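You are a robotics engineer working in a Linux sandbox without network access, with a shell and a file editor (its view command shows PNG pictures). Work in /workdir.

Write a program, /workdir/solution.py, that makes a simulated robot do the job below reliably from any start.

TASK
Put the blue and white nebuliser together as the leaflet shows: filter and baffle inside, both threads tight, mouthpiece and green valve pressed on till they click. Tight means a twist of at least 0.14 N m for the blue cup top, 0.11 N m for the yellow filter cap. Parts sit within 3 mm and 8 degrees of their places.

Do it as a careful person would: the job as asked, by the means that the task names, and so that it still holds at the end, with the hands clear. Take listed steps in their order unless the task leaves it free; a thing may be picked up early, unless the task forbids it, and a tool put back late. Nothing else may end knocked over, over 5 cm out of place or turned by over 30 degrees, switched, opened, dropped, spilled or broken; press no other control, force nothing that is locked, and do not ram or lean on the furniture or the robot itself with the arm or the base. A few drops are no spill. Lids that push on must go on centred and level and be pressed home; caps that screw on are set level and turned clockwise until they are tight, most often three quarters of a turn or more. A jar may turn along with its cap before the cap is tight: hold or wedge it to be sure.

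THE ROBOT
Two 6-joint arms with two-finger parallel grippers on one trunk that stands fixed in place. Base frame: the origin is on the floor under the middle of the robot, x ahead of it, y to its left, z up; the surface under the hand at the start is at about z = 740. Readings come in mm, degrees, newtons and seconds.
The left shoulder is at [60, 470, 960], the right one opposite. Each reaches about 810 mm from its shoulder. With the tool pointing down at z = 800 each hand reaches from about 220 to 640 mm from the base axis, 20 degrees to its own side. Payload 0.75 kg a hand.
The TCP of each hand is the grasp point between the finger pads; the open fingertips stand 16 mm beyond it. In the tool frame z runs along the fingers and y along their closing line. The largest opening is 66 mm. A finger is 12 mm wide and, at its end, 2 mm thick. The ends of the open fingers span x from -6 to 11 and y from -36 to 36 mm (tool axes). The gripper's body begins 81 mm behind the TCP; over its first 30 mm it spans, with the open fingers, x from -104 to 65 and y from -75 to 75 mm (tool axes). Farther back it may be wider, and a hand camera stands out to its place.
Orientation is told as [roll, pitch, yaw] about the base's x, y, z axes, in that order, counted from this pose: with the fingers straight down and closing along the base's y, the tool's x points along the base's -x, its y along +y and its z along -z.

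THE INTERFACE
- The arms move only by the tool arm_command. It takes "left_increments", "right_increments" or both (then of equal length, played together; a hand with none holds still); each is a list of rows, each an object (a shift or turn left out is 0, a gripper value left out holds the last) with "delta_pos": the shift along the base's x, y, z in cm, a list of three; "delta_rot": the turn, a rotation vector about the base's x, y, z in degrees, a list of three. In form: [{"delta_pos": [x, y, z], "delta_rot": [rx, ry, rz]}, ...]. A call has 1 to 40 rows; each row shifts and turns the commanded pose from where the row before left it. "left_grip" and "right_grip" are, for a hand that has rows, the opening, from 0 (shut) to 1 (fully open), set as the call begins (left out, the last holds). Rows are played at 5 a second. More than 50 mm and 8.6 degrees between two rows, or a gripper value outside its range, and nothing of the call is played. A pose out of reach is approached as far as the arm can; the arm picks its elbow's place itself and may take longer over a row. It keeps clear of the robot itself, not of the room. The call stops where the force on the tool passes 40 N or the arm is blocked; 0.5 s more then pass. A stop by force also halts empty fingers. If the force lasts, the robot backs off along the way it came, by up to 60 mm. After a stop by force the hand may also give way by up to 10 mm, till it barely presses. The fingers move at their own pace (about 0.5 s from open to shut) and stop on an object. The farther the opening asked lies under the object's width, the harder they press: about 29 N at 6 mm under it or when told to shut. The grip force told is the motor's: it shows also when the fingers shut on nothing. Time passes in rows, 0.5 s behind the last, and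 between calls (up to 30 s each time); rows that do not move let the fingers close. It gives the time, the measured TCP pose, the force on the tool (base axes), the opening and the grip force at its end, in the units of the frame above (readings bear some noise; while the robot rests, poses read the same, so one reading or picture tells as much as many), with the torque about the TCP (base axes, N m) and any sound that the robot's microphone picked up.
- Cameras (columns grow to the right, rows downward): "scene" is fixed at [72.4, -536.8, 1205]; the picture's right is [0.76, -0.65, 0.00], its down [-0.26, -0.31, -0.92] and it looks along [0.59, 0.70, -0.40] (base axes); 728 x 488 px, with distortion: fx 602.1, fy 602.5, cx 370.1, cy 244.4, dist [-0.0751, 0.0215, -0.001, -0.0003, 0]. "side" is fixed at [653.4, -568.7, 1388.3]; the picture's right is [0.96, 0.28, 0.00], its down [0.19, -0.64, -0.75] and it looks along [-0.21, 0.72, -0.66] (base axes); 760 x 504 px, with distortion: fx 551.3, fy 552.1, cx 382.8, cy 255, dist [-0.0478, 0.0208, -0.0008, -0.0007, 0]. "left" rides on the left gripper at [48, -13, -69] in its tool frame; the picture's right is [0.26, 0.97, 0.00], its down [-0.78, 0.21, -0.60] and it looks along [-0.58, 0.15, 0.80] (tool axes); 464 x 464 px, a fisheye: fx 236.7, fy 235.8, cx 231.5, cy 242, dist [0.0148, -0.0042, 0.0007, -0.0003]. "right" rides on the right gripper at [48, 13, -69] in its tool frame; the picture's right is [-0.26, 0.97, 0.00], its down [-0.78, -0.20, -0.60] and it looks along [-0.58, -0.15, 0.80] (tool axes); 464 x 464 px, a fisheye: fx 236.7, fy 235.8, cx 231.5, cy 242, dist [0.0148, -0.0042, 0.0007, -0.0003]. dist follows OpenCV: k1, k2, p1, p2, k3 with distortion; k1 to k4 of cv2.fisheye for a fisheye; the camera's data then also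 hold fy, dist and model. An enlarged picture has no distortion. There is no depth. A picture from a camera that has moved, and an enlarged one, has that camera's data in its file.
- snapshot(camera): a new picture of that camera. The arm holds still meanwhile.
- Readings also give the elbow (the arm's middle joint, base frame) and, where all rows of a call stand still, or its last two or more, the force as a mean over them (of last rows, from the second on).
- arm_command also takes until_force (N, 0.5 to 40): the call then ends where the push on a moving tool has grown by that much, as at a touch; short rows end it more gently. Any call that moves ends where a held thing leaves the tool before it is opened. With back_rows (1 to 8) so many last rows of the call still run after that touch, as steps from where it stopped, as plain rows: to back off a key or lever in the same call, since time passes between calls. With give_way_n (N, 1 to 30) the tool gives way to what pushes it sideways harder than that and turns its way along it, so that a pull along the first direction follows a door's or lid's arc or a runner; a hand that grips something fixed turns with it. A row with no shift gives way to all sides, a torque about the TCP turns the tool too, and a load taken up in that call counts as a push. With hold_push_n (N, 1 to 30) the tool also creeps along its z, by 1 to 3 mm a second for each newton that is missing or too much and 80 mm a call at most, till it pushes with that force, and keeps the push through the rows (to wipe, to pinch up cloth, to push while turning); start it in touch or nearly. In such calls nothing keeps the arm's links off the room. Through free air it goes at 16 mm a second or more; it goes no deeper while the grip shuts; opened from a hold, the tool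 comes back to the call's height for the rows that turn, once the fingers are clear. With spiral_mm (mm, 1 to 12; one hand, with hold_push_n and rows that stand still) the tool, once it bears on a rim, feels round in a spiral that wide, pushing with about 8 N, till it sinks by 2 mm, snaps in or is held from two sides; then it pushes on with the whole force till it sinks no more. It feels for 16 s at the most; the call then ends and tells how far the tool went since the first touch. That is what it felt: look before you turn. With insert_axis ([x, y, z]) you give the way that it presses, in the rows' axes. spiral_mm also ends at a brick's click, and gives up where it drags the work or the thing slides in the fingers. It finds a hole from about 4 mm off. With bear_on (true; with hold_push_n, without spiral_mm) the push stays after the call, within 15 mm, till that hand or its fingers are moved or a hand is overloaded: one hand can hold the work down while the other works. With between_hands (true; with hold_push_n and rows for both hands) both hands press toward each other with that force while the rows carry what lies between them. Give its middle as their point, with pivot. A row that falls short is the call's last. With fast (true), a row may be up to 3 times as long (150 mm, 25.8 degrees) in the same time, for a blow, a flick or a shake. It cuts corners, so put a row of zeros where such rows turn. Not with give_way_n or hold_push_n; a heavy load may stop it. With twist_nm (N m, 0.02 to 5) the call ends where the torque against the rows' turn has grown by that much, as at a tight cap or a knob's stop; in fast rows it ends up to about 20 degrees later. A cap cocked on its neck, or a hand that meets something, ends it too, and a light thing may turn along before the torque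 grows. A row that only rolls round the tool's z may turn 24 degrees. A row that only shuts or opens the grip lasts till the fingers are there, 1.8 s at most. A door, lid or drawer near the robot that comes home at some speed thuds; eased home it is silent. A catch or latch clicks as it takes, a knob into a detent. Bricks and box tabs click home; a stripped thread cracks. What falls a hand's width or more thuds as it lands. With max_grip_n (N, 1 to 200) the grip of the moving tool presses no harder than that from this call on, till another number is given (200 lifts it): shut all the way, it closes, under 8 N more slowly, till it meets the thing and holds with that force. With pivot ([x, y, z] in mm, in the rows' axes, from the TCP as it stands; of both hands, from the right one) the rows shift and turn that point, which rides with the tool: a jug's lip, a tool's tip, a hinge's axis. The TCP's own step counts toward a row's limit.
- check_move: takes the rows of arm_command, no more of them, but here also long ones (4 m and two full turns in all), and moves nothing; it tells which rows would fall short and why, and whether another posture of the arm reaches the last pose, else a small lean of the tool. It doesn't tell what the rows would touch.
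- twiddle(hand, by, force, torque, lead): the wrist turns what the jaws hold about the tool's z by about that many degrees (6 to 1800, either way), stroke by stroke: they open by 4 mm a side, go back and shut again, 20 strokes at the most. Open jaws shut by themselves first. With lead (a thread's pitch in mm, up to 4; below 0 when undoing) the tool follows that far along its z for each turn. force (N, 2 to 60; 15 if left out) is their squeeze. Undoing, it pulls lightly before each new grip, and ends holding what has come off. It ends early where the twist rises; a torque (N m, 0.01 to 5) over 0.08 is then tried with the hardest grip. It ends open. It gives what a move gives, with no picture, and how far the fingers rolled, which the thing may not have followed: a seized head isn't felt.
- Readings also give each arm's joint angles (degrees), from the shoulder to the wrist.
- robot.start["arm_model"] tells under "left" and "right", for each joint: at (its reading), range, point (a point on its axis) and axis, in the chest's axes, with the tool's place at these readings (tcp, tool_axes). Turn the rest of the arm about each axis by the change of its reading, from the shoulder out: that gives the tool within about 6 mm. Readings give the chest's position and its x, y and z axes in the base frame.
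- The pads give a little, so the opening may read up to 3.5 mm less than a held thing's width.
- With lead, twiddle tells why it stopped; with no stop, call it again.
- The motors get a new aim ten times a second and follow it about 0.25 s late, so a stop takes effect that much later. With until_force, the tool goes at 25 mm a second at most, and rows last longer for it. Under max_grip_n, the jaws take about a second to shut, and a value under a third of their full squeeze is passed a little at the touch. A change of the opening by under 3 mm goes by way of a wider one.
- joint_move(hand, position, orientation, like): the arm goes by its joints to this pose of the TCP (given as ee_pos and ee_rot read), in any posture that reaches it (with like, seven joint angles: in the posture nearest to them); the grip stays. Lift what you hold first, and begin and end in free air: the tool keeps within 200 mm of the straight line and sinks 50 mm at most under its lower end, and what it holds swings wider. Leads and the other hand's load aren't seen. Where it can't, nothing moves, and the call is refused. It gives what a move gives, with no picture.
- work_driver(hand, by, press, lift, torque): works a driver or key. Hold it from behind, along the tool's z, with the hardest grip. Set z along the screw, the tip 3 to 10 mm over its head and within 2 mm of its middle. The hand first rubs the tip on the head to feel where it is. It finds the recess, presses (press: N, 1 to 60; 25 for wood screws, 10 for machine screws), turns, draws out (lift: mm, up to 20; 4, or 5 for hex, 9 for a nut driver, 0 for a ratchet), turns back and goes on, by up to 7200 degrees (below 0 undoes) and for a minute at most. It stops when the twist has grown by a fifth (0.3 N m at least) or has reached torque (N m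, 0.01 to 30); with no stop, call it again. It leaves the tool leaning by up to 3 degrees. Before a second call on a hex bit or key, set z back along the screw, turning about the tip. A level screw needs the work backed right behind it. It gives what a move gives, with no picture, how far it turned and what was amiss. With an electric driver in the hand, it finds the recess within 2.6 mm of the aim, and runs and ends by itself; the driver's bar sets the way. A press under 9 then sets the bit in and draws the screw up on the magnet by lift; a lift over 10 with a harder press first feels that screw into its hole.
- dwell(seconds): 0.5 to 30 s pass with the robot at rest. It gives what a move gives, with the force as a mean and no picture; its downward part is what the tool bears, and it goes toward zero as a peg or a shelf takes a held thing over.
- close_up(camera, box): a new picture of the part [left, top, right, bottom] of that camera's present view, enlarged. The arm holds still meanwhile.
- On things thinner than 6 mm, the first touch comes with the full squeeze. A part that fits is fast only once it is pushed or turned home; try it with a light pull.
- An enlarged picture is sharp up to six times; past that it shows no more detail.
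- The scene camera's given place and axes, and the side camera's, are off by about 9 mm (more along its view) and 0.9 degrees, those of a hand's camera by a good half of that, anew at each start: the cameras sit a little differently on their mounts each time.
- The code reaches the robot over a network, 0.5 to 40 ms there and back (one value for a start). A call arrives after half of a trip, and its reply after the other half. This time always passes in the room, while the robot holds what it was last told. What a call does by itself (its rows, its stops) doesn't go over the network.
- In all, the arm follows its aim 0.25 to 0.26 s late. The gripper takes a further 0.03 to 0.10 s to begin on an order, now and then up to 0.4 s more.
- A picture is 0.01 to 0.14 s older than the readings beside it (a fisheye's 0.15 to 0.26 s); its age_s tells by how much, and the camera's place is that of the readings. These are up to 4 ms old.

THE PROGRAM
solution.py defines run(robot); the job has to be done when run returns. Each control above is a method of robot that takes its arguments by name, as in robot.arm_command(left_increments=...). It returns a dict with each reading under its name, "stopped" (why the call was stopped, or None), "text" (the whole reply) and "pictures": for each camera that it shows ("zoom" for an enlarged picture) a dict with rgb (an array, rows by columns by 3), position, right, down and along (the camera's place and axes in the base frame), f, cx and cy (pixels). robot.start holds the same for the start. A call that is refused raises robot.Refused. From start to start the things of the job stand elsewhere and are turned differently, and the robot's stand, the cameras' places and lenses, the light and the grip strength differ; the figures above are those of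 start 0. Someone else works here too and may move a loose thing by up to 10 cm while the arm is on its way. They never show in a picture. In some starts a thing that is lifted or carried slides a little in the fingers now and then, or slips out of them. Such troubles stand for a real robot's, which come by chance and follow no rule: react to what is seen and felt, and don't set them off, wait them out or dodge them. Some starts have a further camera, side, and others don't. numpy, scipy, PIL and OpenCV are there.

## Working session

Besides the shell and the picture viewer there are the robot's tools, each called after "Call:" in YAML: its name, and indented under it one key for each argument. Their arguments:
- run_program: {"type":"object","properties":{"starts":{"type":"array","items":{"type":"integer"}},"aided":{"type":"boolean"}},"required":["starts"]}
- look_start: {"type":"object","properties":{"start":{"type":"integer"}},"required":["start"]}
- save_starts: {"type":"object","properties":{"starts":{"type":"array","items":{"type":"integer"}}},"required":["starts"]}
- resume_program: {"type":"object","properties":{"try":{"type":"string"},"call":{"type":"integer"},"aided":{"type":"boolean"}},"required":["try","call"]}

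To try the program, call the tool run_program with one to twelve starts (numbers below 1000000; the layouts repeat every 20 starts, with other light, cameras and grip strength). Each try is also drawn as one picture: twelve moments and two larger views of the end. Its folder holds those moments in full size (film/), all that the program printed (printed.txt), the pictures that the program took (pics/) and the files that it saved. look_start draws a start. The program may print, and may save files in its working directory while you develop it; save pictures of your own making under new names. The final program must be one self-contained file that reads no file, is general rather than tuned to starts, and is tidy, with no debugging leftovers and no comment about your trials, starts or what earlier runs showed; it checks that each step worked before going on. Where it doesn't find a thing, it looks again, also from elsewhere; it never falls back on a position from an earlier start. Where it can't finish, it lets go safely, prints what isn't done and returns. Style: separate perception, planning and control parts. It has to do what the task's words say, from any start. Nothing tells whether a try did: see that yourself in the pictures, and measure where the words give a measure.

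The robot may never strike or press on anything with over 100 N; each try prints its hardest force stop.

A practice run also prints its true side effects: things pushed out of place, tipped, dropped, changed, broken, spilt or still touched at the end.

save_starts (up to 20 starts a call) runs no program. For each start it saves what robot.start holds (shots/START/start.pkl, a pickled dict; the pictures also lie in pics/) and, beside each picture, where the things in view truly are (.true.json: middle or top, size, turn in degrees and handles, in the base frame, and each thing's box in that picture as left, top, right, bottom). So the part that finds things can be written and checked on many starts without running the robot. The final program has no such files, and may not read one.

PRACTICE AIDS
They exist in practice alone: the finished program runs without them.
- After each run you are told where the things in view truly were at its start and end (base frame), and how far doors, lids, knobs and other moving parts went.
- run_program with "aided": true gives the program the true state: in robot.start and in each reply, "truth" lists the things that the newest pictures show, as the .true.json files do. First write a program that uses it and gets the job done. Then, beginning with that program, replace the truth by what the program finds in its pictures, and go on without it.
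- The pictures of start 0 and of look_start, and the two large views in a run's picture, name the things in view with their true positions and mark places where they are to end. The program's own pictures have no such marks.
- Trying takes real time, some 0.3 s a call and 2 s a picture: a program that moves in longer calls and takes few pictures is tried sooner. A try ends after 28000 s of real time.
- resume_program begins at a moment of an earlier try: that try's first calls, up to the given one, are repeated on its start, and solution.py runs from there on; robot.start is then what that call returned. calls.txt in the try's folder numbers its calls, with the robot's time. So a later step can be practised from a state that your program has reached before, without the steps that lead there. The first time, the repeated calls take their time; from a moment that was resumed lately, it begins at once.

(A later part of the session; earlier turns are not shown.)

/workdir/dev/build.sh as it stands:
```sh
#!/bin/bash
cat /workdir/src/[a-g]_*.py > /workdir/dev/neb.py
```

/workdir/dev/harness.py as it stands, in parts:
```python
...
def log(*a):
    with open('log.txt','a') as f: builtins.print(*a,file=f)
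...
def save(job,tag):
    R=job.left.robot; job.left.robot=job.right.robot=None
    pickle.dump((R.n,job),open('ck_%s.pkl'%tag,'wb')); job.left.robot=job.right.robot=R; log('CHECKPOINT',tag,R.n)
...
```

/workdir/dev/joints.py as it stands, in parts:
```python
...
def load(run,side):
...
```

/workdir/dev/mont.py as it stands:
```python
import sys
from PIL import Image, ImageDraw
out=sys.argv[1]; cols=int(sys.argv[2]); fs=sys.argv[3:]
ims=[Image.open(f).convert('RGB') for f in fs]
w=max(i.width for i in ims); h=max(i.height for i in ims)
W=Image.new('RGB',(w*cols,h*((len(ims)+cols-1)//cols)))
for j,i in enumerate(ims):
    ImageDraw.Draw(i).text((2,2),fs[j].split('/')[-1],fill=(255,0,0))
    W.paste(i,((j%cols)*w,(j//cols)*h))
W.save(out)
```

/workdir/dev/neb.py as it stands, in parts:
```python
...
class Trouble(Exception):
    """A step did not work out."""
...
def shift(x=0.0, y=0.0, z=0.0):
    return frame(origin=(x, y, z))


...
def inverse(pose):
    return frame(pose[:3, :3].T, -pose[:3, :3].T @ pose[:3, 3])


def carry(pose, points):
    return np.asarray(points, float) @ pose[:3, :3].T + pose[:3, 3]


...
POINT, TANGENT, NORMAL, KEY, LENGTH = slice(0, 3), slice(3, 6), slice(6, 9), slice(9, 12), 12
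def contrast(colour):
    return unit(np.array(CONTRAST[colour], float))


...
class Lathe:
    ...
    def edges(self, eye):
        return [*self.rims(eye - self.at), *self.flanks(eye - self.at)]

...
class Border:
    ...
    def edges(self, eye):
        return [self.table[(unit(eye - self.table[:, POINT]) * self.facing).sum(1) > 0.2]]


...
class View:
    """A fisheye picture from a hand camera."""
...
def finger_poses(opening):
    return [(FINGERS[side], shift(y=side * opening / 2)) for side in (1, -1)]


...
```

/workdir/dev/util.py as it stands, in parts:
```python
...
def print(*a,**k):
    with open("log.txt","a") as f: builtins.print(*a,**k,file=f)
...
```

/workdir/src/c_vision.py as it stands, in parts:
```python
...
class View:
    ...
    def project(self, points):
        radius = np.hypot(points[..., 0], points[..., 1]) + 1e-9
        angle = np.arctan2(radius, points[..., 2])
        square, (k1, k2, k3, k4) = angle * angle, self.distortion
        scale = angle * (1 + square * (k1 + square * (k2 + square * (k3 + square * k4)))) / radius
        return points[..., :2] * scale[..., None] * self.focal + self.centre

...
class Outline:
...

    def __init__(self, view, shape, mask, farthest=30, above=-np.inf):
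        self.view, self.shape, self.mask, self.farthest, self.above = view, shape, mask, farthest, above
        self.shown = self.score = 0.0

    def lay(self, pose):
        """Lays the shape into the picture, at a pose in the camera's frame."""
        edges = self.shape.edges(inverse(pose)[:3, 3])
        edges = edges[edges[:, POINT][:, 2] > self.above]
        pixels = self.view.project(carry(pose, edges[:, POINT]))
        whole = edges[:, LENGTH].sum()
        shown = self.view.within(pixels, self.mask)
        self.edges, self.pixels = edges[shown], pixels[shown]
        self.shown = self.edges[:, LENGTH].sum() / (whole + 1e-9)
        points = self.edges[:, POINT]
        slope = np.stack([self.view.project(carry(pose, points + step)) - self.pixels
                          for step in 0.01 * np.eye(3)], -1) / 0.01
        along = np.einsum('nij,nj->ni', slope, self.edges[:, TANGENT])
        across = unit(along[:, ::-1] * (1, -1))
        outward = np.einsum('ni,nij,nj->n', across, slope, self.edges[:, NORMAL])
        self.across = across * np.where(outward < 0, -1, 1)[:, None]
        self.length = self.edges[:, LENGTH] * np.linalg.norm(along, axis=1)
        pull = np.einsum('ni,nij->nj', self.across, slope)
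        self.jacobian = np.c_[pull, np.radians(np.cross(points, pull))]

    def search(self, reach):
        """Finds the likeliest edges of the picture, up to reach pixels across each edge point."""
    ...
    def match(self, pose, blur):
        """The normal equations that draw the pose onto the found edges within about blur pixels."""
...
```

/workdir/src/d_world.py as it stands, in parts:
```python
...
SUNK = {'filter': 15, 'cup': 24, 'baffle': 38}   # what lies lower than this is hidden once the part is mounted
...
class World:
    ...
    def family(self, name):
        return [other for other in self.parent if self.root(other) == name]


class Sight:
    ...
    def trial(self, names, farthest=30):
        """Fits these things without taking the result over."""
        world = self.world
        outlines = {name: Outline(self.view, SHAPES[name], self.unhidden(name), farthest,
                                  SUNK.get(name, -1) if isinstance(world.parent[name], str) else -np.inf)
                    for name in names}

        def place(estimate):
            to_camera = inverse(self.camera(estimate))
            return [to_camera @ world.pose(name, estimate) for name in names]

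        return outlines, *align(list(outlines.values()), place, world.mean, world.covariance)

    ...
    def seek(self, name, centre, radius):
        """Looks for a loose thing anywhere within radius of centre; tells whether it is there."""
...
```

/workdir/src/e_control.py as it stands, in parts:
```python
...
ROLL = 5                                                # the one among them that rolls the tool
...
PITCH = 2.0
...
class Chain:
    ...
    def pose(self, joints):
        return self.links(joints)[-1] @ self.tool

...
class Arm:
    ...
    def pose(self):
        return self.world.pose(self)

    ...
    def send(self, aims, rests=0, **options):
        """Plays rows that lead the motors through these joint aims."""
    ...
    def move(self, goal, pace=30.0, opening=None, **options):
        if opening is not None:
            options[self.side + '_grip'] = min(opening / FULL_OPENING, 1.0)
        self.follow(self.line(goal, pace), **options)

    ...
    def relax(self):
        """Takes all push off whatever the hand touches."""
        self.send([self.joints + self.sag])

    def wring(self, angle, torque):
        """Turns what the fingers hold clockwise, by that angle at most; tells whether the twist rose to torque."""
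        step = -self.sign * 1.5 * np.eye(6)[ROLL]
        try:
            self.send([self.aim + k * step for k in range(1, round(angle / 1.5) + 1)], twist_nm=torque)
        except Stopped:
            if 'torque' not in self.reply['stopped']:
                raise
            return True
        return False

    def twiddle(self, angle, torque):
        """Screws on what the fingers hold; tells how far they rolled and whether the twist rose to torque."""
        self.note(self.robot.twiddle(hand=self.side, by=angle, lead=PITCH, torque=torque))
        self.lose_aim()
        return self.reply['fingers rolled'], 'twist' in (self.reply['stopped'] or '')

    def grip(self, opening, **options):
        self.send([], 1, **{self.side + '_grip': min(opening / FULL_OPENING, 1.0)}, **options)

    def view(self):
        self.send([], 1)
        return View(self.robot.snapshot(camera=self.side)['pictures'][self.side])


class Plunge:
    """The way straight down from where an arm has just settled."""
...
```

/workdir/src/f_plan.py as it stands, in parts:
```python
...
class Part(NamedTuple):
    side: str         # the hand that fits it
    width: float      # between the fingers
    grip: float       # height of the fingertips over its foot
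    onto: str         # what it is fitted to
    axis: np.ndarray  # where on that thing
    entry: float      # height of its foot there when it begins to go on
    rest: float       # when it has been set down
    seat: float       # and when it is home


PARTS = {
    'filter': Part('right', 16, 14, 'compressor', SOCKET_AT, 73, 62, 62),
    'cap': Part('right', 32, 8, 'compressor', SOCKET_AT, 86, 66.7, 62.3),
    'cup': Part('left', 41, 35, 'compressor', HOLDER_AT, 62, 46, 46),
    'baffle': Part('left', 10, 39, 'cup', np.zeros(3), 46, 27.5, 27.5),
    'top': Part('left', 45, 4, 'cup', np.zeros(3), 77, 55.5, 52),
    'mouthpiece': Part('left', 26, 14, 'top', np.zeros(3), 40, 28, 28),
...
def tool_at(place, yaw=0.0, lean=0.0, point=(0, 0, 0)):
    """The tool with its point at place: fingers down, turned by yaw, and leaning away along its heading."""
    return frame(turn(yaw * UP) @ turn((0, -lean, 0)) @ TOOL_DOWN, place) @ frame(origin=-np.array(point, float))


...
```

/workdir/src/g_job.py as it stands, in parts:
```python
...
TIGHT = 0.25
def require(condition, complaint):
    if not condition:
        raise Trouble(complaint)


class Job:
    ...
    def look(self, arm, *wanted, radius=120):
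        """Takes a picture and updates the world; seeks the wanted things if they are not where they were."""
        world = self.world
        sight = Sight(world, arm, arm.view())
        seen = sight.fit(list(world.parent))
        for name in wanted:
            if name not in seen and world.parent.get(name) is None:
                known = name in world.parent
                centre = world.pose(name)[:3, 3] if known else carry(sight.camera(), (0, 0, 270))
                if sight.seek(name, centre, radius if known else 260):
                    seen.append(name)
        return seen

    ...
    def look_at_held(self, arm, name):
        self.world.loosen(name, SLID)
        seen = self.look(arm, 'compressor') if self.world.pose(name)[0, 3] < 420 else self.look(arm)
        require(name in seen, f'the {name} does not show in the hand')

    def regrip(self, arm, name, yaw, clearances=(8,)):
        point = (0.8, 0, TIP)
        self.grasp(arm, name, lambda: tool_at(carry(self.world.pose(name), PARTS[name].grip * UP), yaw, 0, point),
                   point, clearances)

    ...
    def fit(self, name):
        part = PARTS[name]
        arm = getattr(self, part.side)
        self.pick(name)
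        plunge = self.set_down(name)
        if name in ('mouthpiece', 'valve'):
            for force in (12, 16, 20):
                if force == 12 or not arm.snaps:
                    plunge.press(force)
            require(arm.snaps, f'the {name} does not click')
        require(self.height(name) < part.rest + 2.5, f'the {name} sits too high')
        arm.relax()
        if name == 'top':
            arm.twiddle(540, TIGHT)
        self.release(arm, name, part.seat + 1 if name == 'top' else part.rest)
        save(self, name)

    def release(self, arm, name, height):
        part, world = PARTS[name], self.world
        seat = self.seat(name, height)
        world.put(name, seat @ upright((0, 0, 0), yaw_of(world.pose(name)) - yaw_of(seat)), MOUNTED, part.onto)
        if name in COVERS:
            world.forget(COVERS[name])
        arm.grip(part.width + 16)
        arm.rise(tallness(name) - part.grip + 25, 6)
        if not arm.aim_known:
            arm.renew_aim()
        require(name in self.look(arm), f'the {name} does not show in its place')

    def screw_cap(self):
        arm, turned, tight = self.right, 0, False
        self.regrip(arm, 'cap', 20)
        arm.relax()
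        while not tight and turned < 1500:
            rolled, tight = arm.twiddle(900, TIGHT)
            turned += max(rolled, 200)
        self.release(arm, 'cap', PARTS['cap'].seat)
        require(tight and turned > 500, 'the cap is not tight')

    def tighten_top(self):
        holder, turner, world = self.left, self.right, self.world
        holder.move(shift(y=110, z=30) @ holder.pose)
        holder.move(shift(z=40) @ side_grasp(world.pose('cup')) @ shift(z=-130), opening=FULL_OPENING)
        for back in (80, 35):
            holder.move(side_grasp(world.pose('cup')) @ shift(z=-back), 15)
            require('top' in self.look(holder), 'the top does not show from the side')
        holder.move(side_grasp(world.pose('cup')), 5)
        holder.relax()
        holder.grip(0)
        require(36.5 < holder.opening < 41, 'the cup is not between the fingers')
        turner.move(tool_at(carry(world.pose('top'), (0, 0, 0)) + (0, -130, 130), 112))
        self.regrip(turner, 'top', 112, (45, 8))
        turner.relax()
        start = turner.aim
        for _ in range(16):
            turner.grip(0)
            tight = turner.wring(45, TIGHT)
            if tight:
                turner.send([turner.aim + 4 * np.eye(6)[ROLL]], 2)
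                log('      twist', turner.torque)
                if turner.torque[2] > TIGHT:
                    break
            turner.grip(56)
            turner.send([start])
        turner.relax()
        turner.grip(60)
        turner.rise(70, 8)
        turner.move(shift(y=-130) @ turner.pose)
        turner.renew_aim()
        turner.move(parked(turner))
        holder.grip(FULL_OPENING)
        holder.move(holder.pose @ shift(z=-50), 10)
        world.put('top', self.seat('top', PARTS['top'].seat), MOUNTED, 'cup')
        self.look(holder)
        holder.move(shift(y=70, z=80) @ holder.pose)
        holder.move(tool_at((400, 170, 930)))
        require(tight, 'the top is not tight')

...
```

```bash
cd /workdir; python3 - <<'E'
s=open('src/e_control.py').read()
a=s.index("    def wring(self"); b=s.index("    def grip(self")
s=s[:a]+'''    def wring(self, angle, torque):
        """Turns what the fingers hold clockwise and down its thread, by that angle at most.

        Tells how far the tool went round, and whether that ended with a twist of torque or more.
        """
        start, roll = self.joints, -self.sign * np.eye(6)[ROLL]
        down = self.world.joints(self, shift(z=-PITCH / 360) @ self.pose, start) - start
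        bound = False
        try:
            self.send([self.aim + k * (roll + down) for k in range(2, angle + 1, 2)], twist_nm=torque - 0.05)
        except Stopped:
            if 'torque' not in self.reply['stopped']:
                raise
            bound = True
        if bound or self.torque[2] > torque:
            self.send([self.aim + 4 * roll], 2)
            bound = self.torque[2] > torque
        log('      wring', (self.joints - start) @ roll, bound, self.torque)
        return (self.joints - start) @ roll, bound

    def return_to(self, joints):
        """Rolls the open fingers back to these readings, and works against the creep of the other joints."""
        self.sag[:ROLL] += 0.5 * (joints - self.joints)[:ROLL]
        self.send([joints + self.sag])

'''+s[b:]
open('src/e_control.py','w').write(s)

s=open('src/f_plan.py').read()
s=s.replace("""    seat: float       # and when it is home
""","""    seat: float       # and when it is home
    thread: float = 0  # how far it is turned for that
""").replace("66.7, 62.3)","66.7, 62.3, 720)").replace("55.5, 52)","55.5, 52, 540)")
open('src/f_plan.py','w').write(s)

s=open('src/c_vision.py').read()
s=s.replace("""farthest=30, above=-np.inf):
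        self.view, self.shape, self.mask, self.farthest, self.above = view, shape, mask, farthest, above
""","""farthest=30, above=-np.inf, shaded=False):
        self.view, self.shape, self.mask, self.farthest = view, shape, mask, farthest
        self.above, self.shaded = above, shaded
""").replace("""        pixels = self.view.project(carry(pose, edges[:, POINT]))
        whole""","""        if self.shaded:
            edges[(edges[:, KEY] == contrast('white')).all(1), KEY] = 0
        pixels = self.view.project(carry(pose, edges[:, POINT]))
        whole""")
open('src/c_vision.py','w').write(s)

s=open('src/d_world.py').read()
s=s.replace("""                                  SUNK.get(name, -1) if isinstance(world.parent[name], str) else -np.inf)""",
"""                                  SUNK.get(name, -1) if isinstance(world.parent[name], str) else -np.inf,
                                  shaded=world.parent[name] is not None)""")
open('src/d_world.py','w').write(s)

s=open('src/g_job.py').read()
a=s.index("    def screw_cap(self):"); b=s.index("    def tighten_top(self):")
s=s[:a]+'''    def screw(self, arm, name, yaw, stroke, clearances=(8,)):
        """Turns a part that has been set on its thread, stroke by stroke, till it is tight."""
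        part, turned = PARTS[name], 0
        self.regrip(arm, name, yaw, clearances)
        start, joints = arm.pose, arm.joints
        arm.relax()
        while turned < part.thread + 270:
            arm.grip(0)
            require(abs(arm.opening + 1.5 - part.width) < 2.5, f'the {name} is not between the fingers')
            angle, tight = arm.wring(stroke, TIGHT)
            turned += max(angle, 5)
            if tight:
                arm.relax()
                log('      TIGHT after', turned)
                return turned
            arm.grip(part.width + 12)
            arm.return_to(self.world.joints(arm, shift(z=-PITCH * min(turned, part.thread) / 360) @ start, joints))
        raise Trouble(f'the {name} does not get tight')

    def screw_cap(self):
        turned = self.screw(self.right, 'cap', 140, 240)
        self.release(self.right, 'cap', PARTS['cap'].seat)
        require(turned > 500, 'the cap is not tight')

'''+s[b:]
a=s.index("        turner.move(tool_at(carry(world.pose('top')"); b=s.index("        turner.grip(60)")
s=s[:a]+'''        turner.move(tool_at(carry(world.pose('top'), (0, 0, 0)) + (0, -130, 130), 107))
        turned = self.screw(turner, 'top', 107, 46, (45, 8))
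'''+s[b:]
s=s.replace("require(tight, 'the top is not tight')","require(turned > 350, 'the top is not tight')")
s=s.replace("""        if name == 'top':
            arm.twiddle(540, TIGHT)
        self.release(arm, name, part.seat + 1 if name == 'top' else part.rest)""","""        self.release(arm, name, part.rest)""")
s=s.replace("""        require(name in seen, f'the {name} does not show in the hand')""","""        if name not in seen:
            log('UNSEEN IN HAND', name)
        require(abs(arm.opening + 1.5 - PARTS[name].width) < 2.5, f'the {name} is no longer in the hand')""")
s=s.replace("""        require(name in self.look(arm), f'the {name} does not show in its place')""","""        require(name in self.look(arm, 'compressor'), f'the {name} does not show in its place')""")
s=s.replace("""                if sight.seek(name, centre, radius if known else 260):
                    seen.append(name)""","""                if sight.seek(name, centre, radius if known else 260):
                    seen += [name, *sight.fit([other for other in world.family(name) if other != name])]""")
open('src/g_job.py','w').write(s)
E
sh dev/build.sh
cat > dev/summ.py <<'E'
"""one-screen summary of runs: python3 dev/summ.py 034"""
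import sys,glob,re
for d in sorted(glob.glob('/workdir/runs/%s_start*'%sys.argv[1]),key=lambda d:int(d.split('start')[1])):
    L=open(d+'/log.txt').read().split('\n'); out=[]; last=''
    for l in L:
        m=re.match(r'  #(\d+) ([\d.]+)',l)
        if m:
            last=m.group(1)
            x=re.search(r"\['(.*)'\]",l)
            if x and 'torque grew' not in l: out.append('#%s[%s]'%(last,x.group(1)[:70]))
        elif l.startswith('CHECKPOINT'): out.append(l.split()[1]+'@'+l.split()[2])
        elif re.match(r'\s*(UNSEEN|TIGHT|TROUBLE|NOTE|neb\.|\w+Error)',l): out.append('<%s #%s>'%(l.strip()[:90],last))
    print(d.split('/')[-1],' '.join(out))
E
```

```text
(no output)
```

Call:
run_program:
  starts: [0,1,4,5]
  aided: true

```text
start 0: the program ran to its end; ended at 765 s after 454 calls; force stops 0; side effects: none; picture: runs/034_start0/film.png
truly, at the start (base frame, mm): nebuliser compressor middle [524.0, -33.0, 776.0], turned -98.0 degrees; white air filter middle [505.0, -205.0, 756.0], turned -90.0 degrees; medicine cup middle [590.0, 135.0, 775.0], turned -90.0 degrees; orange baffle middle [508.0, 136.0, 769.0], turned -90.0 degrees; yellow filter cap middle [585.0, -205.0, 757.0], turned -90.0 degrees; blue cup top middle [508.0, 229.0, 764.0], turned -90.0 degrees; white mouthpiece middle [585.0, 228.0, 765.0], turned -90.0 degrees; green valve cap middle [550.0, 184.0, 752.0], turned -90.0 degrees; nebuliser parts tray middle [550.0, 184.0, 748.0], turned -90.0 degrees; air filter tray middle [545.0, -205.0, 746.0], turned -90.0 degrees
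truly, at the end (base frame, mm): nebuliser compressor middle [316.0, -27.0, 776.0], turned -96.0 degrees; white air filter middle [319.0, -77.0, 814.0], turned -100.0 degrees; medicine cup middle [328.0, 10.0, 817.0], turned -76.0 degrees; orange baffle middle [328.0, 9.0, 839.0], turned -72.0 degrees; yellow filter cap middle [319.0, -77.0, 816.0], turned -97.0 degrees; blue cup top middle [328.0, 10.0, 858.0], turned 87.0 degrees; white mouthpiece middle [312.0, 11.0, 888.0], turned -96.0 degrees; green valve cap middle [328.0, 10.0, 908.0], turned -104.0 degrees; air filter tray middle [545.0, -205.0, 746.0], turned -90.0 degrees; nebuliser parts tray middle [549.0, 184.0, 748.0], turned -91.0 degrees

start 1: the program ran to its end; ended at 782 s after 465 calls; force stops 0; side effects: none; picture: runs/034_start1/film.png
truly, at the start (base frame, mm): nebuliser compressor middle [518.0, -23.0, 776.0], turned -66.0 degrees; white air filter middle [505.0, -205.0, 756.0], turned -90.0 degrees; medicine cup middle [584.0, 144.0, 775.0], turned -90.0 degrees; orange baffle middle [502.0, 144.0, 769.0], turned -90.0 degrees; yellow filter cap middle [585.0, -205.0, 757.0], turned -90.0 degrees; blue cup top middle [502.0, 237.0, 764.0], turned -90.0 degrees; white mouthpiece middle [579.0, 237.0, 765.0], turned -90.0 degrees; green valve cap middle [544.0, 192.0, 752.0], turned -90.0 degrees; air filter tray middle [545.0, -205.0, 746.0], turned -90.0 degrees; nebuliser parts tray middle [544.0, 192.0, 748.0], turned -90.0 degrees
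truly, at the end (base frame, mm): nebuliser compressor middle [356.0, -17.0, 776.0], turned -63.0 degrees; white air filter middle [386.0, -57.0, 814.0], turned -124.0 degrees; medicine cup middle [346.0, 20.0, 817.0], turned -79.0 degrees; orange baffle middle [345.0, 20.0, 839.0], turned -74.0 degrees; yellow filter cap middle [386.0, -58.0, 816.0], turned -97.0 degrees; blue cup top middle [346.0, 20.0, 858.0], turned 98.0 degrees; white mouthpiece middle [331.0, 13.0, 888.0], turned -63.0 degrees; green valve cap middle [346.0, 20.0, 908.0], turned -80.0 degrees; air filter tray middle [544.0, -206.0, 746.0], turned -90.0 degrees; nebuliser parts tray middle [544.0, 192.0, 748.0], turned -90.0 degrees

start 4: the program ran to its end; ended at 790 s after 459 calls; force stops 0; side effects: none; picture: runs/034_start4/film.png
truly, at the start (base frame, mm): nebuliser compressor middle [529.0, -17.0, 776.0], turned -104.0 degrees; white air filter middle [505.0, -205.0, 756.0], turned -90.0 degrees; medicine cup middle [585.0, 147.0, 775.0], turned -90.0 degrees; orange baffle middle [503.0, 147.0, 769.0], turned -90.0 degrees; yellow filter cap middle [585.0, -205.0, 757.0], turned -90.0 degrees; blue cup top middle [503.0, 240.0, 764.0], turned -90.0 degrees; white mouthpiece middle [580.0, 240.0, 765.0], turned -90.0 degrees; green valve cap middle [545.0, 195.0, 752.0], turned -90.0 degrees; air filter tray middle [545.0, -205.0, 746.0], turned -90.0 degrees
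truly, at the end (base frame, mm): nebuliser compressor middle [329.0, -24.0, 776.0], turned -99.0 degrees; white air filter middle [330.0, -74.0, 814.0], turned -101.0 degrees; medicine cup middle [344.0, 12.0, 817.0], turned -79.0 degrees; orange baffle middle [344.0, 12.0, 839.0], turned -72.0 degrees; yellow filter cap middle [330.0, -75.0, 816.0], turned -155.0 degrees; blue cup top middle [344.0, 12.0, 858.0], turned 102.0 degrees; white mouthpiece middle [327.0, 15.0, 888.0], turned -98.0 degrees; green valve cap middle [344.0, 12.0, 908.0], turned -82.0 degrees; nebuliser parts tray middle [545.0, 195.0, 748.0], turned -90.0 degrees; air filter tray middle [545.0, -205.0, 746.0], turned -90.0 degrees

start 5: the program ran to its end; ended at 738 s after 437 calls; force stops 0; side effects: none; picture: runs/034_start5/film.png
truly, at the start (base frame, mm): nebuliser compressor middle [535.0, -30.0, 776.0], turned -107.0 degrees; white air filter middle [505.0, -205.0, 756.0], turned -90.0 degrees; medicine cup middle [585.0, 147.0, 775.0], turned -90.0 degrees; orange baffle middle [503.0, 147.0, 769.0], turned -90.0 degrees; yellow filter cap middle [585.0, -205.0, 757.0], turned -90.0 degrees; blue cup top middle [503.0, 240.0, 764.0], turned -90.0 degrees; white mouthpiece middle [580.0, 240.0, 765.0], turned -90.0 degrees; green valve cap middle [545.0, 195.0, 752.0], turned -90.0 degrees; nebuliser parts tray middle [545.0, 195.0, 748.0], turned -90.0 degrees; air filter tray middle [545.0, -205.0, 746.0], turned -90.0 degrees
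truly, at the end (base frame, mm): nebuliser compressor middle [313.0, -24.0, 776.0], turned -105.0 degrees; white air filter middle [308.0, -74.0, 814.0], turned -105.0 degrees; medicine cup middle [331.0, 11.0, 817.0], turned -79.0 degrees; yellow filter cap middle [308.0, -74.0, 816.0], turned 175.0 degrees; blue cup top middle [331.0, 11.0, 858.0], turned 99.0 degrees; white mouthpiece middle [315.0, 15.0, 888.0], turned -105.0 degrees; green valve cap middle [331.0, 11.0, 908.0], turned -104.0 degrees; air filter tray middle [544.0, -205.0, 746.0], turned -90.0 degrees; nebuliser parts tray middle [544.0, 195.0, 748.0], turned -90.0 degrees
```

```bash
cd /workdir
python3 dev/summ.py 034; for s in 0 4 5; do echo == $s; grep -B3 -A1 'wring.*True' runs/034_start$s/log.txt | cut -c1-220; grep wring runs/034_start$s/log.txt | awk '{printf "%s%s ", int($2), $NF}'; echo; done; grep 'baffle' runs/034_start5/log.txt | tail -4 | cut -c1-200
```

```text
034_start0 fetched@35 filter@80 cap@119 <TIGHT after 737.3338434722148 #153> captight@159 cup@201 baffle@245 top@282 <TIGHT after 553.3675624413355 #363> toptight@374 #405[heard: snap] mouthpiece@413 #445[heard: snap] valve@453
034_start1 fetched@35 filter@79 cap@125 <TIGHT after 731.9634652026124 #155> captight@161 cup@205 baffle@252 top@292 <TIGHT after 541.5226046999271 #376> toptight@387 #418[heard: snap] mouthpiece@426 #456[heard: snap] valve@464
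034_start4 fetched@35 filter@80 cap@120 <TIGHT after 789.3641784884385 #152> captight@158 cup@200 baffle@243 top@283 <TIGHT after 533.4088444585418 #363> toptight@374 #408[heard: snap] mouthpiece@415 #452[heard: snap] valve@458
034_start5 fetched@35 filter@76 cap@111 <TIGHT after 823.0000101587237 #141> captight@147 cup@190 <UNSEEN IN HAND baffle #202> <UNSEEN IN HAND baffle #207> <UNSEEN IN HAND baffle #210> baffle@228 top@264 <TIGHT after 540.6793350829323 #344> toptight@355 #386[heard: snap] mouthpiece@394 #428[heard: snap] valve@436
== 0
  #150 281.2 r 1 [318.0, -80.6, 831.2] [-0.3, -5.1, 133.9] F [-3.4, -5.3, 4.7] T [-0.03, 0.08, -0.1] w 30.3 28.4 {'right_grip': 0.0} 
  #151 284.1 r 40 [317.3, -79.8, 831.1] [0.7, -5.2, 123.4] F [0.7, 0.3, 0.8] T [-0.09, 0.04, -0.17] w 30.0 28.6 {'twist_nm': 0.2} ['stopped in row 8 (right hand): the torque grew by the amount asked; the commanded pose i
  #152 285.2 r 3 [317.2, -79.8, 831.0] [0.7, -5.0, 122.8] F [2.2, 0.4, 0.1] T [-0.12, -0.01, 0.27] w 30.0 29.4  
      wring 11.254974503950308 True [-0.1 -0.   0.3]
  #153 285.9 r 1 [317.2, -79.8, 831.1] [0.7, -5.0, 122.9] F [2.0, -0.4, -0.6] T [-0.1, 0.13, -0.13] w 30.0 29.5  
--
  #360 627.5 r 1 [325.7, 10.0, 865.5] [3.6, -4.3, 104.2] F [0.4, 1.9, 1.5] T [-0.15, 0.22, -0.02] w 43.3 29.5 {'right_grip': 0.0} 
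  #361 628.9 r 23 [325.3, 10.1, 865.4] [4.0, -4.1, 99.9] F [-0.7, 0.7, 0.3] T [-0.08, -0.02, -0.12] w 42.5 27.7 {'twist_nm': 0.2} ['stopped in row 4 (right hand): the torque grew by the amount asked; the commanded pose i
  #362 630.1 r 3 [325.2, 10.1, 865.3] [3.9, -3.8, 98.5] F [1.2, 1.1, -0.7] T [0.03, -0.11, 0.29] w 42.5 27.2  
      wring 5.847570607494639 True [ 0.  -0.1  0.3]
  #363 630.8 r 1 [325.3, 10.2, 865.4] [3.9, -3.8, 98.6] F [-1.1, -0.6, -0.6] T [0.07, 0.03, -0.05] w 42.5 27.6  
239] 239] 2380.1] 70.2] 110.3] 450.] 45] 450.1] 45] 44] 45] 45] 450.1] 450.1] 45] 45] 420.2] 20.2] 50.3] 
== 4
  #149 283.9 r 1 [333.1, -80.5, 835.2] [2.8, -0.4, 139.0] F [-2.5, -4.6, 0.6] T [0.13, -0.06, -0.06] w 30.0 33.1 {'right_grip': 0.0} 
  #150 294.4 r 40 [331.1, -80.6, 834.6] [1.8, 2.5, 69.0] F [-1.5, -0.2, -2.4] T [0.14, -0.23, -0.11] w 30.0 32.5 {'twist_nm': 0.2} ['stopped in row 38 (right hand): the torque grew by the amount asked; the commanded pose
  #151 295.5 r 3 [331.0, -80.7, 834.6] [1.7, 2.6, 68.5] F [-0.2, -1.2, -0.9] T [0.16, 0.06, 0.31] w 30.0 33.1  
      wring 70.38762628991813 True [0.2 0.1 0.3]
  #152 296.2 r 1 [331.0, -80.7, 834.6] [1.8, 2.6, 68.5] F [1.1, 0.2, -2.2] T [0.06, -0.14, -0.04] w 30.0 33.0  
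--
  #360 639.2 r 1 [343.4, 7.4, 861.9] [2.0, 0.7, 107.7] F [0.7, 2.8, 1.4] T [-0.1, 0.02, -0.03] w 43.8 32.9 {'right_grip': 0.0} 
  #361 640.3 r 23 [343.1, 7.4, 861.0] [1.9, 0.8, 105.0] F [0.0, 0.9, 1.8] T [-0.13, 0.07, -0.2] w 43.8 33.5 {'twist_nm': 0.2} ['stopped in row 4 (right hand): the torque grew by the amount asked; the commanded pose is no
  #362 641.5 r 3 [343.1, 7.4, 860.9] [1.9, 0.8, 104.5] F [1.3, 1.7, 1.4] T [-0.14, -0.02, 0.28] w 43.8 33.4  
      wring 3.2396375944199747 True [-0.1 -0.   0.3]
  #363 642.2 r 1 [343.1, 7.4, 860.9] [1.9, 0.7, 104.7] F [0.5, 1.3, 1.1] T [-0.1, 0.03, -0.22] w 43.8 32.7  
239] 2390.] 239] 700.3] 450.1] 450.1] 450.1] 45] 450.1] 450.1] 450.1] 450.1] 450.1] 45] 450.1] 290.2] 30.3] 
== 5
  #138 268.8 r 40 [308.5, -78.4, 828.7] [1.5, 1.0, 58.2] F [-3.0, -3.7, 2.2] T [0.02, 0.12, 0.11] w 30.0 28.4 {'twist_nm': 0.2} 
  #139 272.8 r 40 [308.7, -78.0, 828.6] [1.0, 1.3, 35.8] F [1.3, 1.4, 1.2] T [-0.02, 0.06, -0.11] w 30.1 27.9 {'twist_nm': 0.2} ['stopped in row 14 (right hand): the torque grew by the amount asked; the commanded pose is
  #140 273.9 r 3 [308.7, -78.0, 828.7] [1.1, 1.4, 35.6] F [1.0, -0.4, -0.3] T [0.21, -0.01, 0.4] w 30.1 28.1  
      wring 102.14379479341999 True [ 0.2 -0.   0.4]
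  #141 274.6 r 1 [308.7, -78.0, 828.7] [1.3, 1.4, 35.7] F [-0.5, 0.2, 0.3] T [0.09, -0.15, -0.15] w 30.1 28.3  
--
  #341 596.7 r 1 [330.5, 8.3, 861.4] [1.4, -0.7, 106.7] F [-0.2, -0.2, 1.4] T [-0.07, 0.08, 0.03] w 43.6 28.0 {'right_grip': 0.0} 
  #342 597.8 r 23 [330.5, 8.3, 861.3] [1.4, -0.6, 104.7] F [0.0, 1.4, 0.9] T [0.01, 0.06, -0.17] w 43.6 27.9 {'twist_nm': 0.2} ['stopped in row 3 (right hand): the torque grew by the amount asked; the commanded pose is n
  #343 598.9 r 3 [330.6, 8.5, 861.2] [1.4, -0.5, 103.9] F [1.0, 0.9, 0.4] T [0.06, -0.01, 0.27] w 43.6 28.5  
      wring 2.8712895038386534 True [ 0.1 -0.   0.3]
  #344 599.6 r 1 [330.6, 8.4, 861.2] [1.4, -0.5, 104.1] F [-1.1, -2.4, 0.8] T [0.09, 0.04, -0.17] w 43.6 28.3  
239] 240] 240] 1020.4] 450.1] 45] 450.1] 45] 45] 450.1] 45] 45] 45] 450.1] 450.1] 310.2] 20.2] 20.3] 
        baffle [-0.2 -0.2 49.6] tilt [ 0.  -0.1] ([330.0, 11.0, 861.0], [836.0, 887.0], -73.0, 0)
       sunk baffle [ 0.4 -1.3 26.9] tilt [0.  0.3] ([331.0, 11.0, 839.0], [814.0, 864.0], -72.0, 1)
     +baffle     sh 1.00 sc 0.90 [336.4  10.3 813.6] yaw 16.2 in cup [-0.1 -0.1 27.4] tilt [-0.2 -0.4] TRUE [330.  11. 814.] yaw -72.0 tilt 0
CHECKPOINT baffle 228
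```

```bash
cd /workdir; sed -n '/CHECKPOINT cup/,/CHECKPOINT baffle/p' runs/034_start5/log.txt | grep 'baffle\|LOOK' | cut -c1-200; grep -m1 'torque grew' runs/034_start5/log.txt | cut -c150-; python3 dev/mont.py /tmp/m.jpg 2 runs/034_start5/ov/202.jpg runs/034_start5/ov/210.jpg
```

```text
LOOK #193 left ('baffle',) 0.6s err [ 0.1 -0.5  0.5 -0.2 -2.5  0.9  0.  -1.2 -3.6 -0.2 -0.1  0.2  0.  -0.1  0. ]
     +baffle     sh 1.00 sc 0.88 [508.5 146.3 743.2] yaw 0.0  TRUE [502. 147. 744.] yaw -90.0 tilt 0
LOOK #196 left ('baffle',) 0.6s err [ 0.1 -0.4  0.5 -0.2 -2.5  0.9  0.  -1.1 -3.6 -0.   0.1  0.2  0.  -0.   0. ]
     +baffle     sh 1.00 sc 0.82 [508.4 146.2 743.4] yaw 0.0  TRUE [502. 147. 744.] yaw -90.0 tilt 0
LOOK #203 left () 0.4s err [ 0.1 -0.4  0.5 -0.1 -2.6  0.9  0.1 -1.1 -3.7 -0.1 -0.   0.   0.  -0.   0. ]
UNSEEN IN HAND baffle
LOOK #208 left ('compressor',) 0.5s err [ 0.1 -0.4  0.5 -0.2 -2.7  1.   0.1 -1.2 -3.4 -0.  -0.1  0.2 -0.  -0.  -0. ]
UNSEEN IN HAND baffle
LOOK #211 left ('compressor',) 0.4s err [ 0.1 -0.4  0.5 -0.2 -2.7  1.   0.1 -1.2 -3.4 -0.  -0.   0.2  0.  -0.   0. ]
UNSEEN IN HAND baffle
        baffle [-0.2 -0.2 49.6] tilt [ 0.  -0.1] ([330.0, 11.0, 861.0], [836.0, 887.0], -73.0, 0)
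       sunk baffle [ 0.4 -1.3 26.9] tilt [0.  0.3] ([331.0, 11.0, 839.0], [814.0, 864.0], -72.0, 1)
LOOK #228 left ('compressor',) 0.5s err [ 0.1 -0.4  0.5 -0.2 -2.7  1.   0.  -1.1 -3.5  0.1  0.1 -0.   0.  -0.1 -0. ]
     +baffle     sh 1.00 sc 0.90 [336.4  10.3 813.6] yaw 16.2 in cup [-0.1 -0.1 27.4] tilt [-0.2 -0.4] TRUE [330.  11. 814.] yaw -72.0 tilt 0
CHECKPOINT baffle 228
right hand): the torque grew by the amount asked; the commanded pose is now the measured one']Traceback (most recent call last):
  File "/workdir/dev/mont.py", line 4, in <module>
    ims=[Image.open(f).convert('RGB') for f in fs]
         ~~~~~~~~~~^^^
    fp = builtins.open(filename, "rb")
FileNotFoundError: [Errno 2] No such file or directory: 'runs/034_start5/ov/202.jpg'
```

View /tmp/m.jpg

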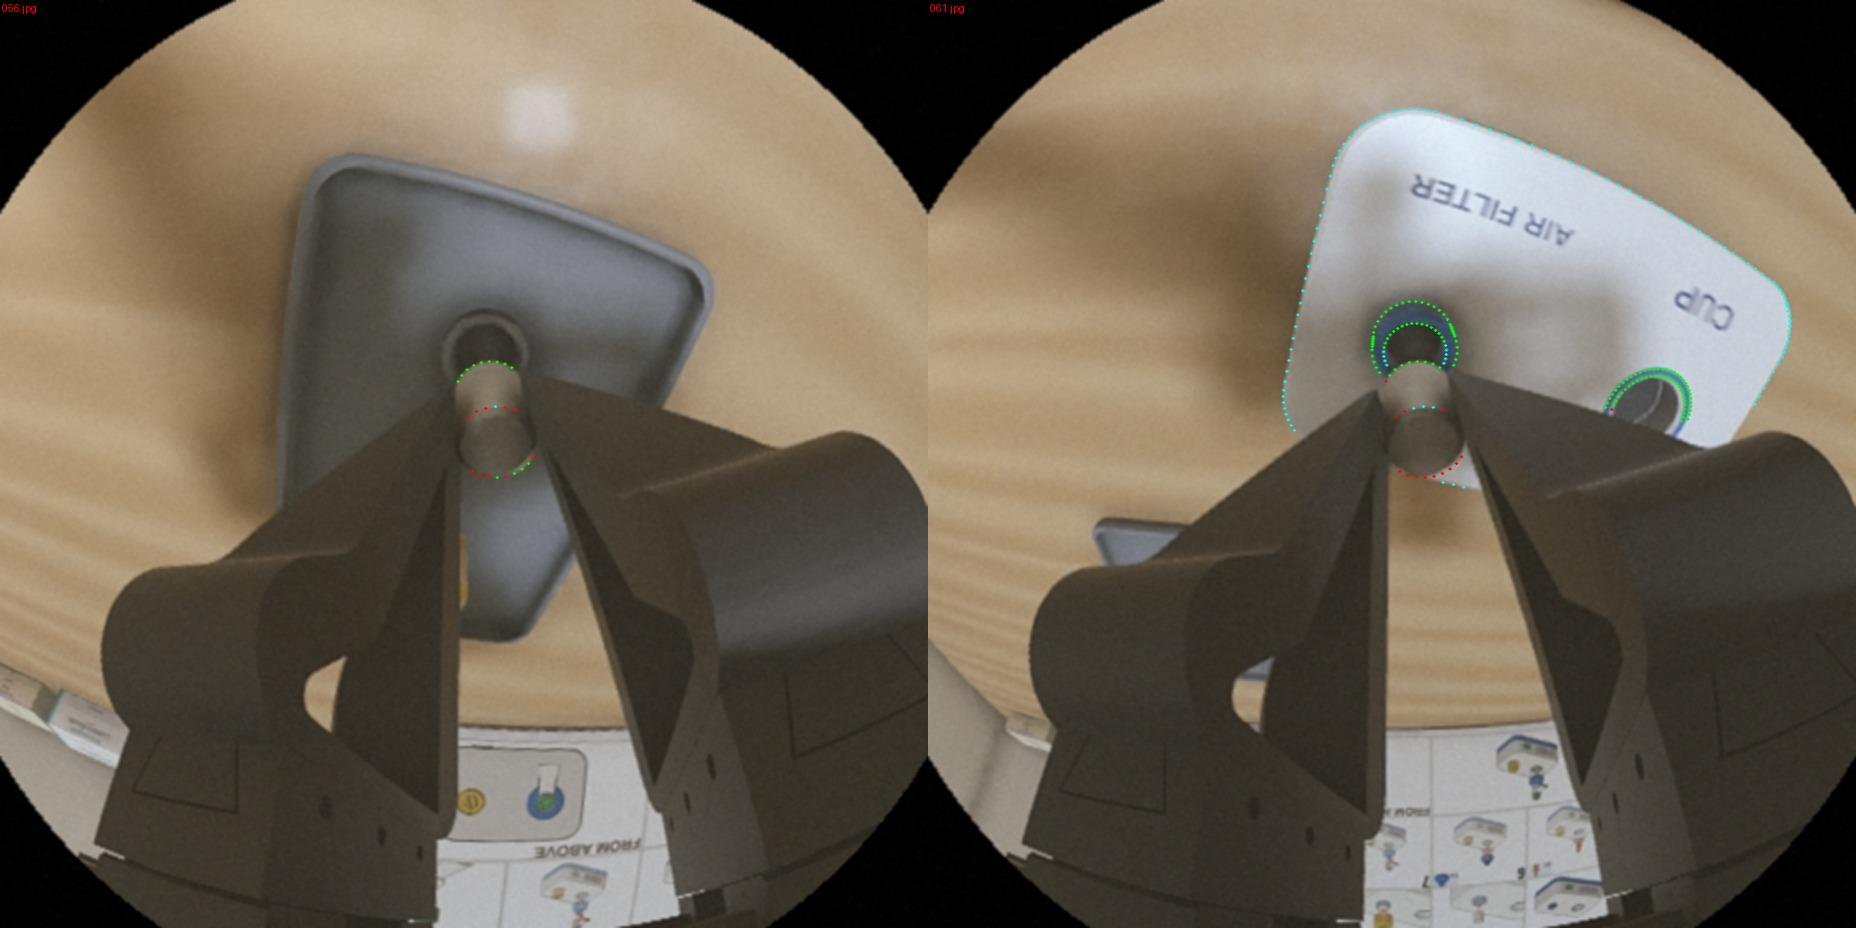

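```bash
cd /workdir; cat > dev/crop.py <<'E'
"""crop.py out box(l,t,r,b) scale files..."""
import sys
from PIL import Image, ImageDraw
out=sys.argv[1]; box=tuple(map(int,sys.argv[2].split(','))); k=float(sys.argv[3]); fs=sys.argv[4:]
w,h=int((box[2]-box[0])*k),int((box[3]-box[1])*k); cols=min(len(fs),max(1,1400//w))
W=Image.new('RGB',(w*cols,h*((len(fs)+cols-1)//cols)))
for j,f in enumerate(fs):
    i=Image.open(f).convert('RGB').crop(box).resize((w,h),Image.BICUBIC); ImageDraw.Draw(i).text((2,2),'/'.join(f.split('/')[-3::2]),fill=(255,0,0))
    W.paste(i,((j%cols)*w,(j//cols)*h))
W.save(out)
E
rm /tmp/m.jpg; python3 dev/crop.py /tmp/m.jpg 330,260,610,560 1.5 runs/034_start5/ov/203.jpg runs/034_start5/ov/211.jpg runs/034_start4/ov/$(grep -A3 LOOK runs/034_start4/log.txt | grep -B3 'baffle.*in left' | grep -o 'LOOK #[0-9]*' | head -1 | cut -d# -f2).jpg; grep -h 'baffle.*in left' runs/034*/log.txt | cut -c1-170
```

```text
     +baffle     sh 0.49 sc 0.84 [511.4 131.4 765.5] yaw -0.0 in left [ 1.7  0.3 55.4] tilt [-1.5  0.1] TRUE [506. 137. 767.] yaw -90.0 tilt 1
     +baffle     sh 0.48 sc 0.82 [330.3   5.2 871.5] yaw 17.0 in left [ 1.   0.6 56.1] tilt [-1.3 -0.3] TRUE [324.  11. 874.] yaw -73.0 tilt 1
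     +baffle     sh 0.49 sc 0.81 [332.5   2.3 840.4] yaw 16.9 in left [ 0.9  0.6 56.8] tilt [-1.6 -0.3] TRUE [326.   8. 844.] yaw -73.0 tilt 1
     +baffle     sh 0.48 sc 0.83 [507.5 146.6 770.6] yaw -0.0 in left [ 1.4  0.1 53.6] tilt [-0.3  0. ] TRUE [502. 144. 770.] yaw -90.0 tilt 0
     +baffle     sh 0.48 sc 0.90 [353.6  23.6 871.5] yaw 15.6 in left [ 0.9  0.4 54.2] tilt [-0.6  0. ] TRUE [347.  22. 872.] yaw -74.0 tilt 1
     +baffle     sh 0.48 sc 0.90 [351.4  20.7 840.7] yaw 15.9 in left [ 0.6  0.5 54.8] tilt [-0.7 -0.1] TRUE [345.  19. 842.] yaw -74.0 tilt 0
     +baffle     sh 0.37 sc 0.89 [506.  149.1 767. ] yaw -0.3 in left [ 1.6  0.1 53.4] tilt [-0.8  0.2] TRUE [502. 144. 768.] yaw -90.0 tilt 0
     +baffle     sh 0.37 sc 0.84 [345.8  16.7 868.9] yaw 15.1 in left [ 1.4  0.2 53.3] tilt [-1.4  0.1] TRUE [340.  13. 868.] yaw -75.0 tilt 1
     +baffle     sh 0.37 sc 0.88 [348.3  14.4 844.1] yaw 15.5 in left [ 1.4  0.2 53.5] tilt [-1.6  0.1] TRUE [342.  12. 843.] yaw -74.0 tilt 2
```

View /tmp/m.jpg

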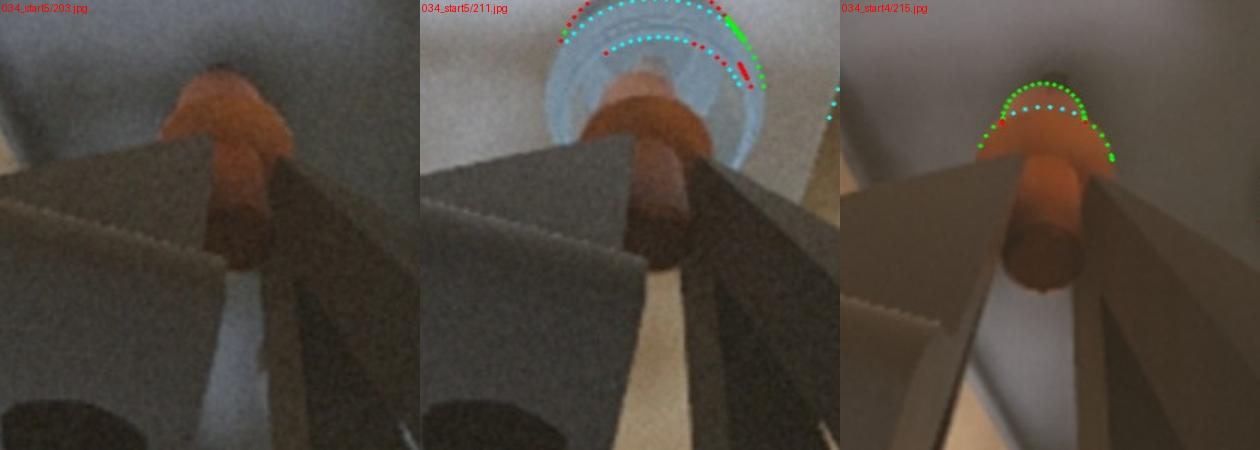

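```bash
cd /workdir; cat > /tmp/mask.py <<'E'
import sys; sys.path.insert(0,'/workdir/dev')
from harness import *
ims=[]
for run,n,side in (('034_start5',211,'left'),('034_start4',215,'left'),('034_start0',None,'left')):
    L=pickle.load(open('/workdir/runs/%s/log.pkl'%run,'rb')); _,job=pickle.load(open('/workdir/runs/%s/ck_cup.pkl'%run,'rb'))
    if n is None: n=[i for i,l in enumerate(L) if l[0]=='snapshot' and l[1]['camera']==side and abs(L[i-1][2]['left_gripper_width']-8.4)<1][1]
    arm=getattr(job,side); v=View(L[n][2]['pictures'][side]); op=L[n-1][2][side+'_gripper_width']
    print(run,arm.mount[:3,3])
    im=cv2.resize((255*(v.rgb/255.)**.6).astype(np.uint8),None,fx=3,fy=3,interpolation=cv2.INTER_CUBIC)
    for sh,p in finger_poses(op):
        for k,h in enumerate(sh.hulls):
            pts=carry(inverse(arm.mount)@p,h); pts=pts[pts[:,2]>3]
            cv2.polylines(im,[cv2.convexHull(np.round((v.project(pts)+.5)*3-.5).astype(np.int32))],True,(255,0,0) if k else (0,255,0),1)
    ims.append(im[450:1350,300:1000])
cv2.imwrite('/tmp/m.jpg',cv2.resize(np.hstack(ims),None,fx=.75,fy=.75,interpolation=cv2.INTER_AREA)[...,::-1])
E
python3 /tmp/mask.py
```

```text
034_start5 [ 39.9 -15.1 -70.9]
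034_start4 [ 42.2 -11.1 -68.1]
034_start0 [ 41.7  -9.8 -68.7]
```

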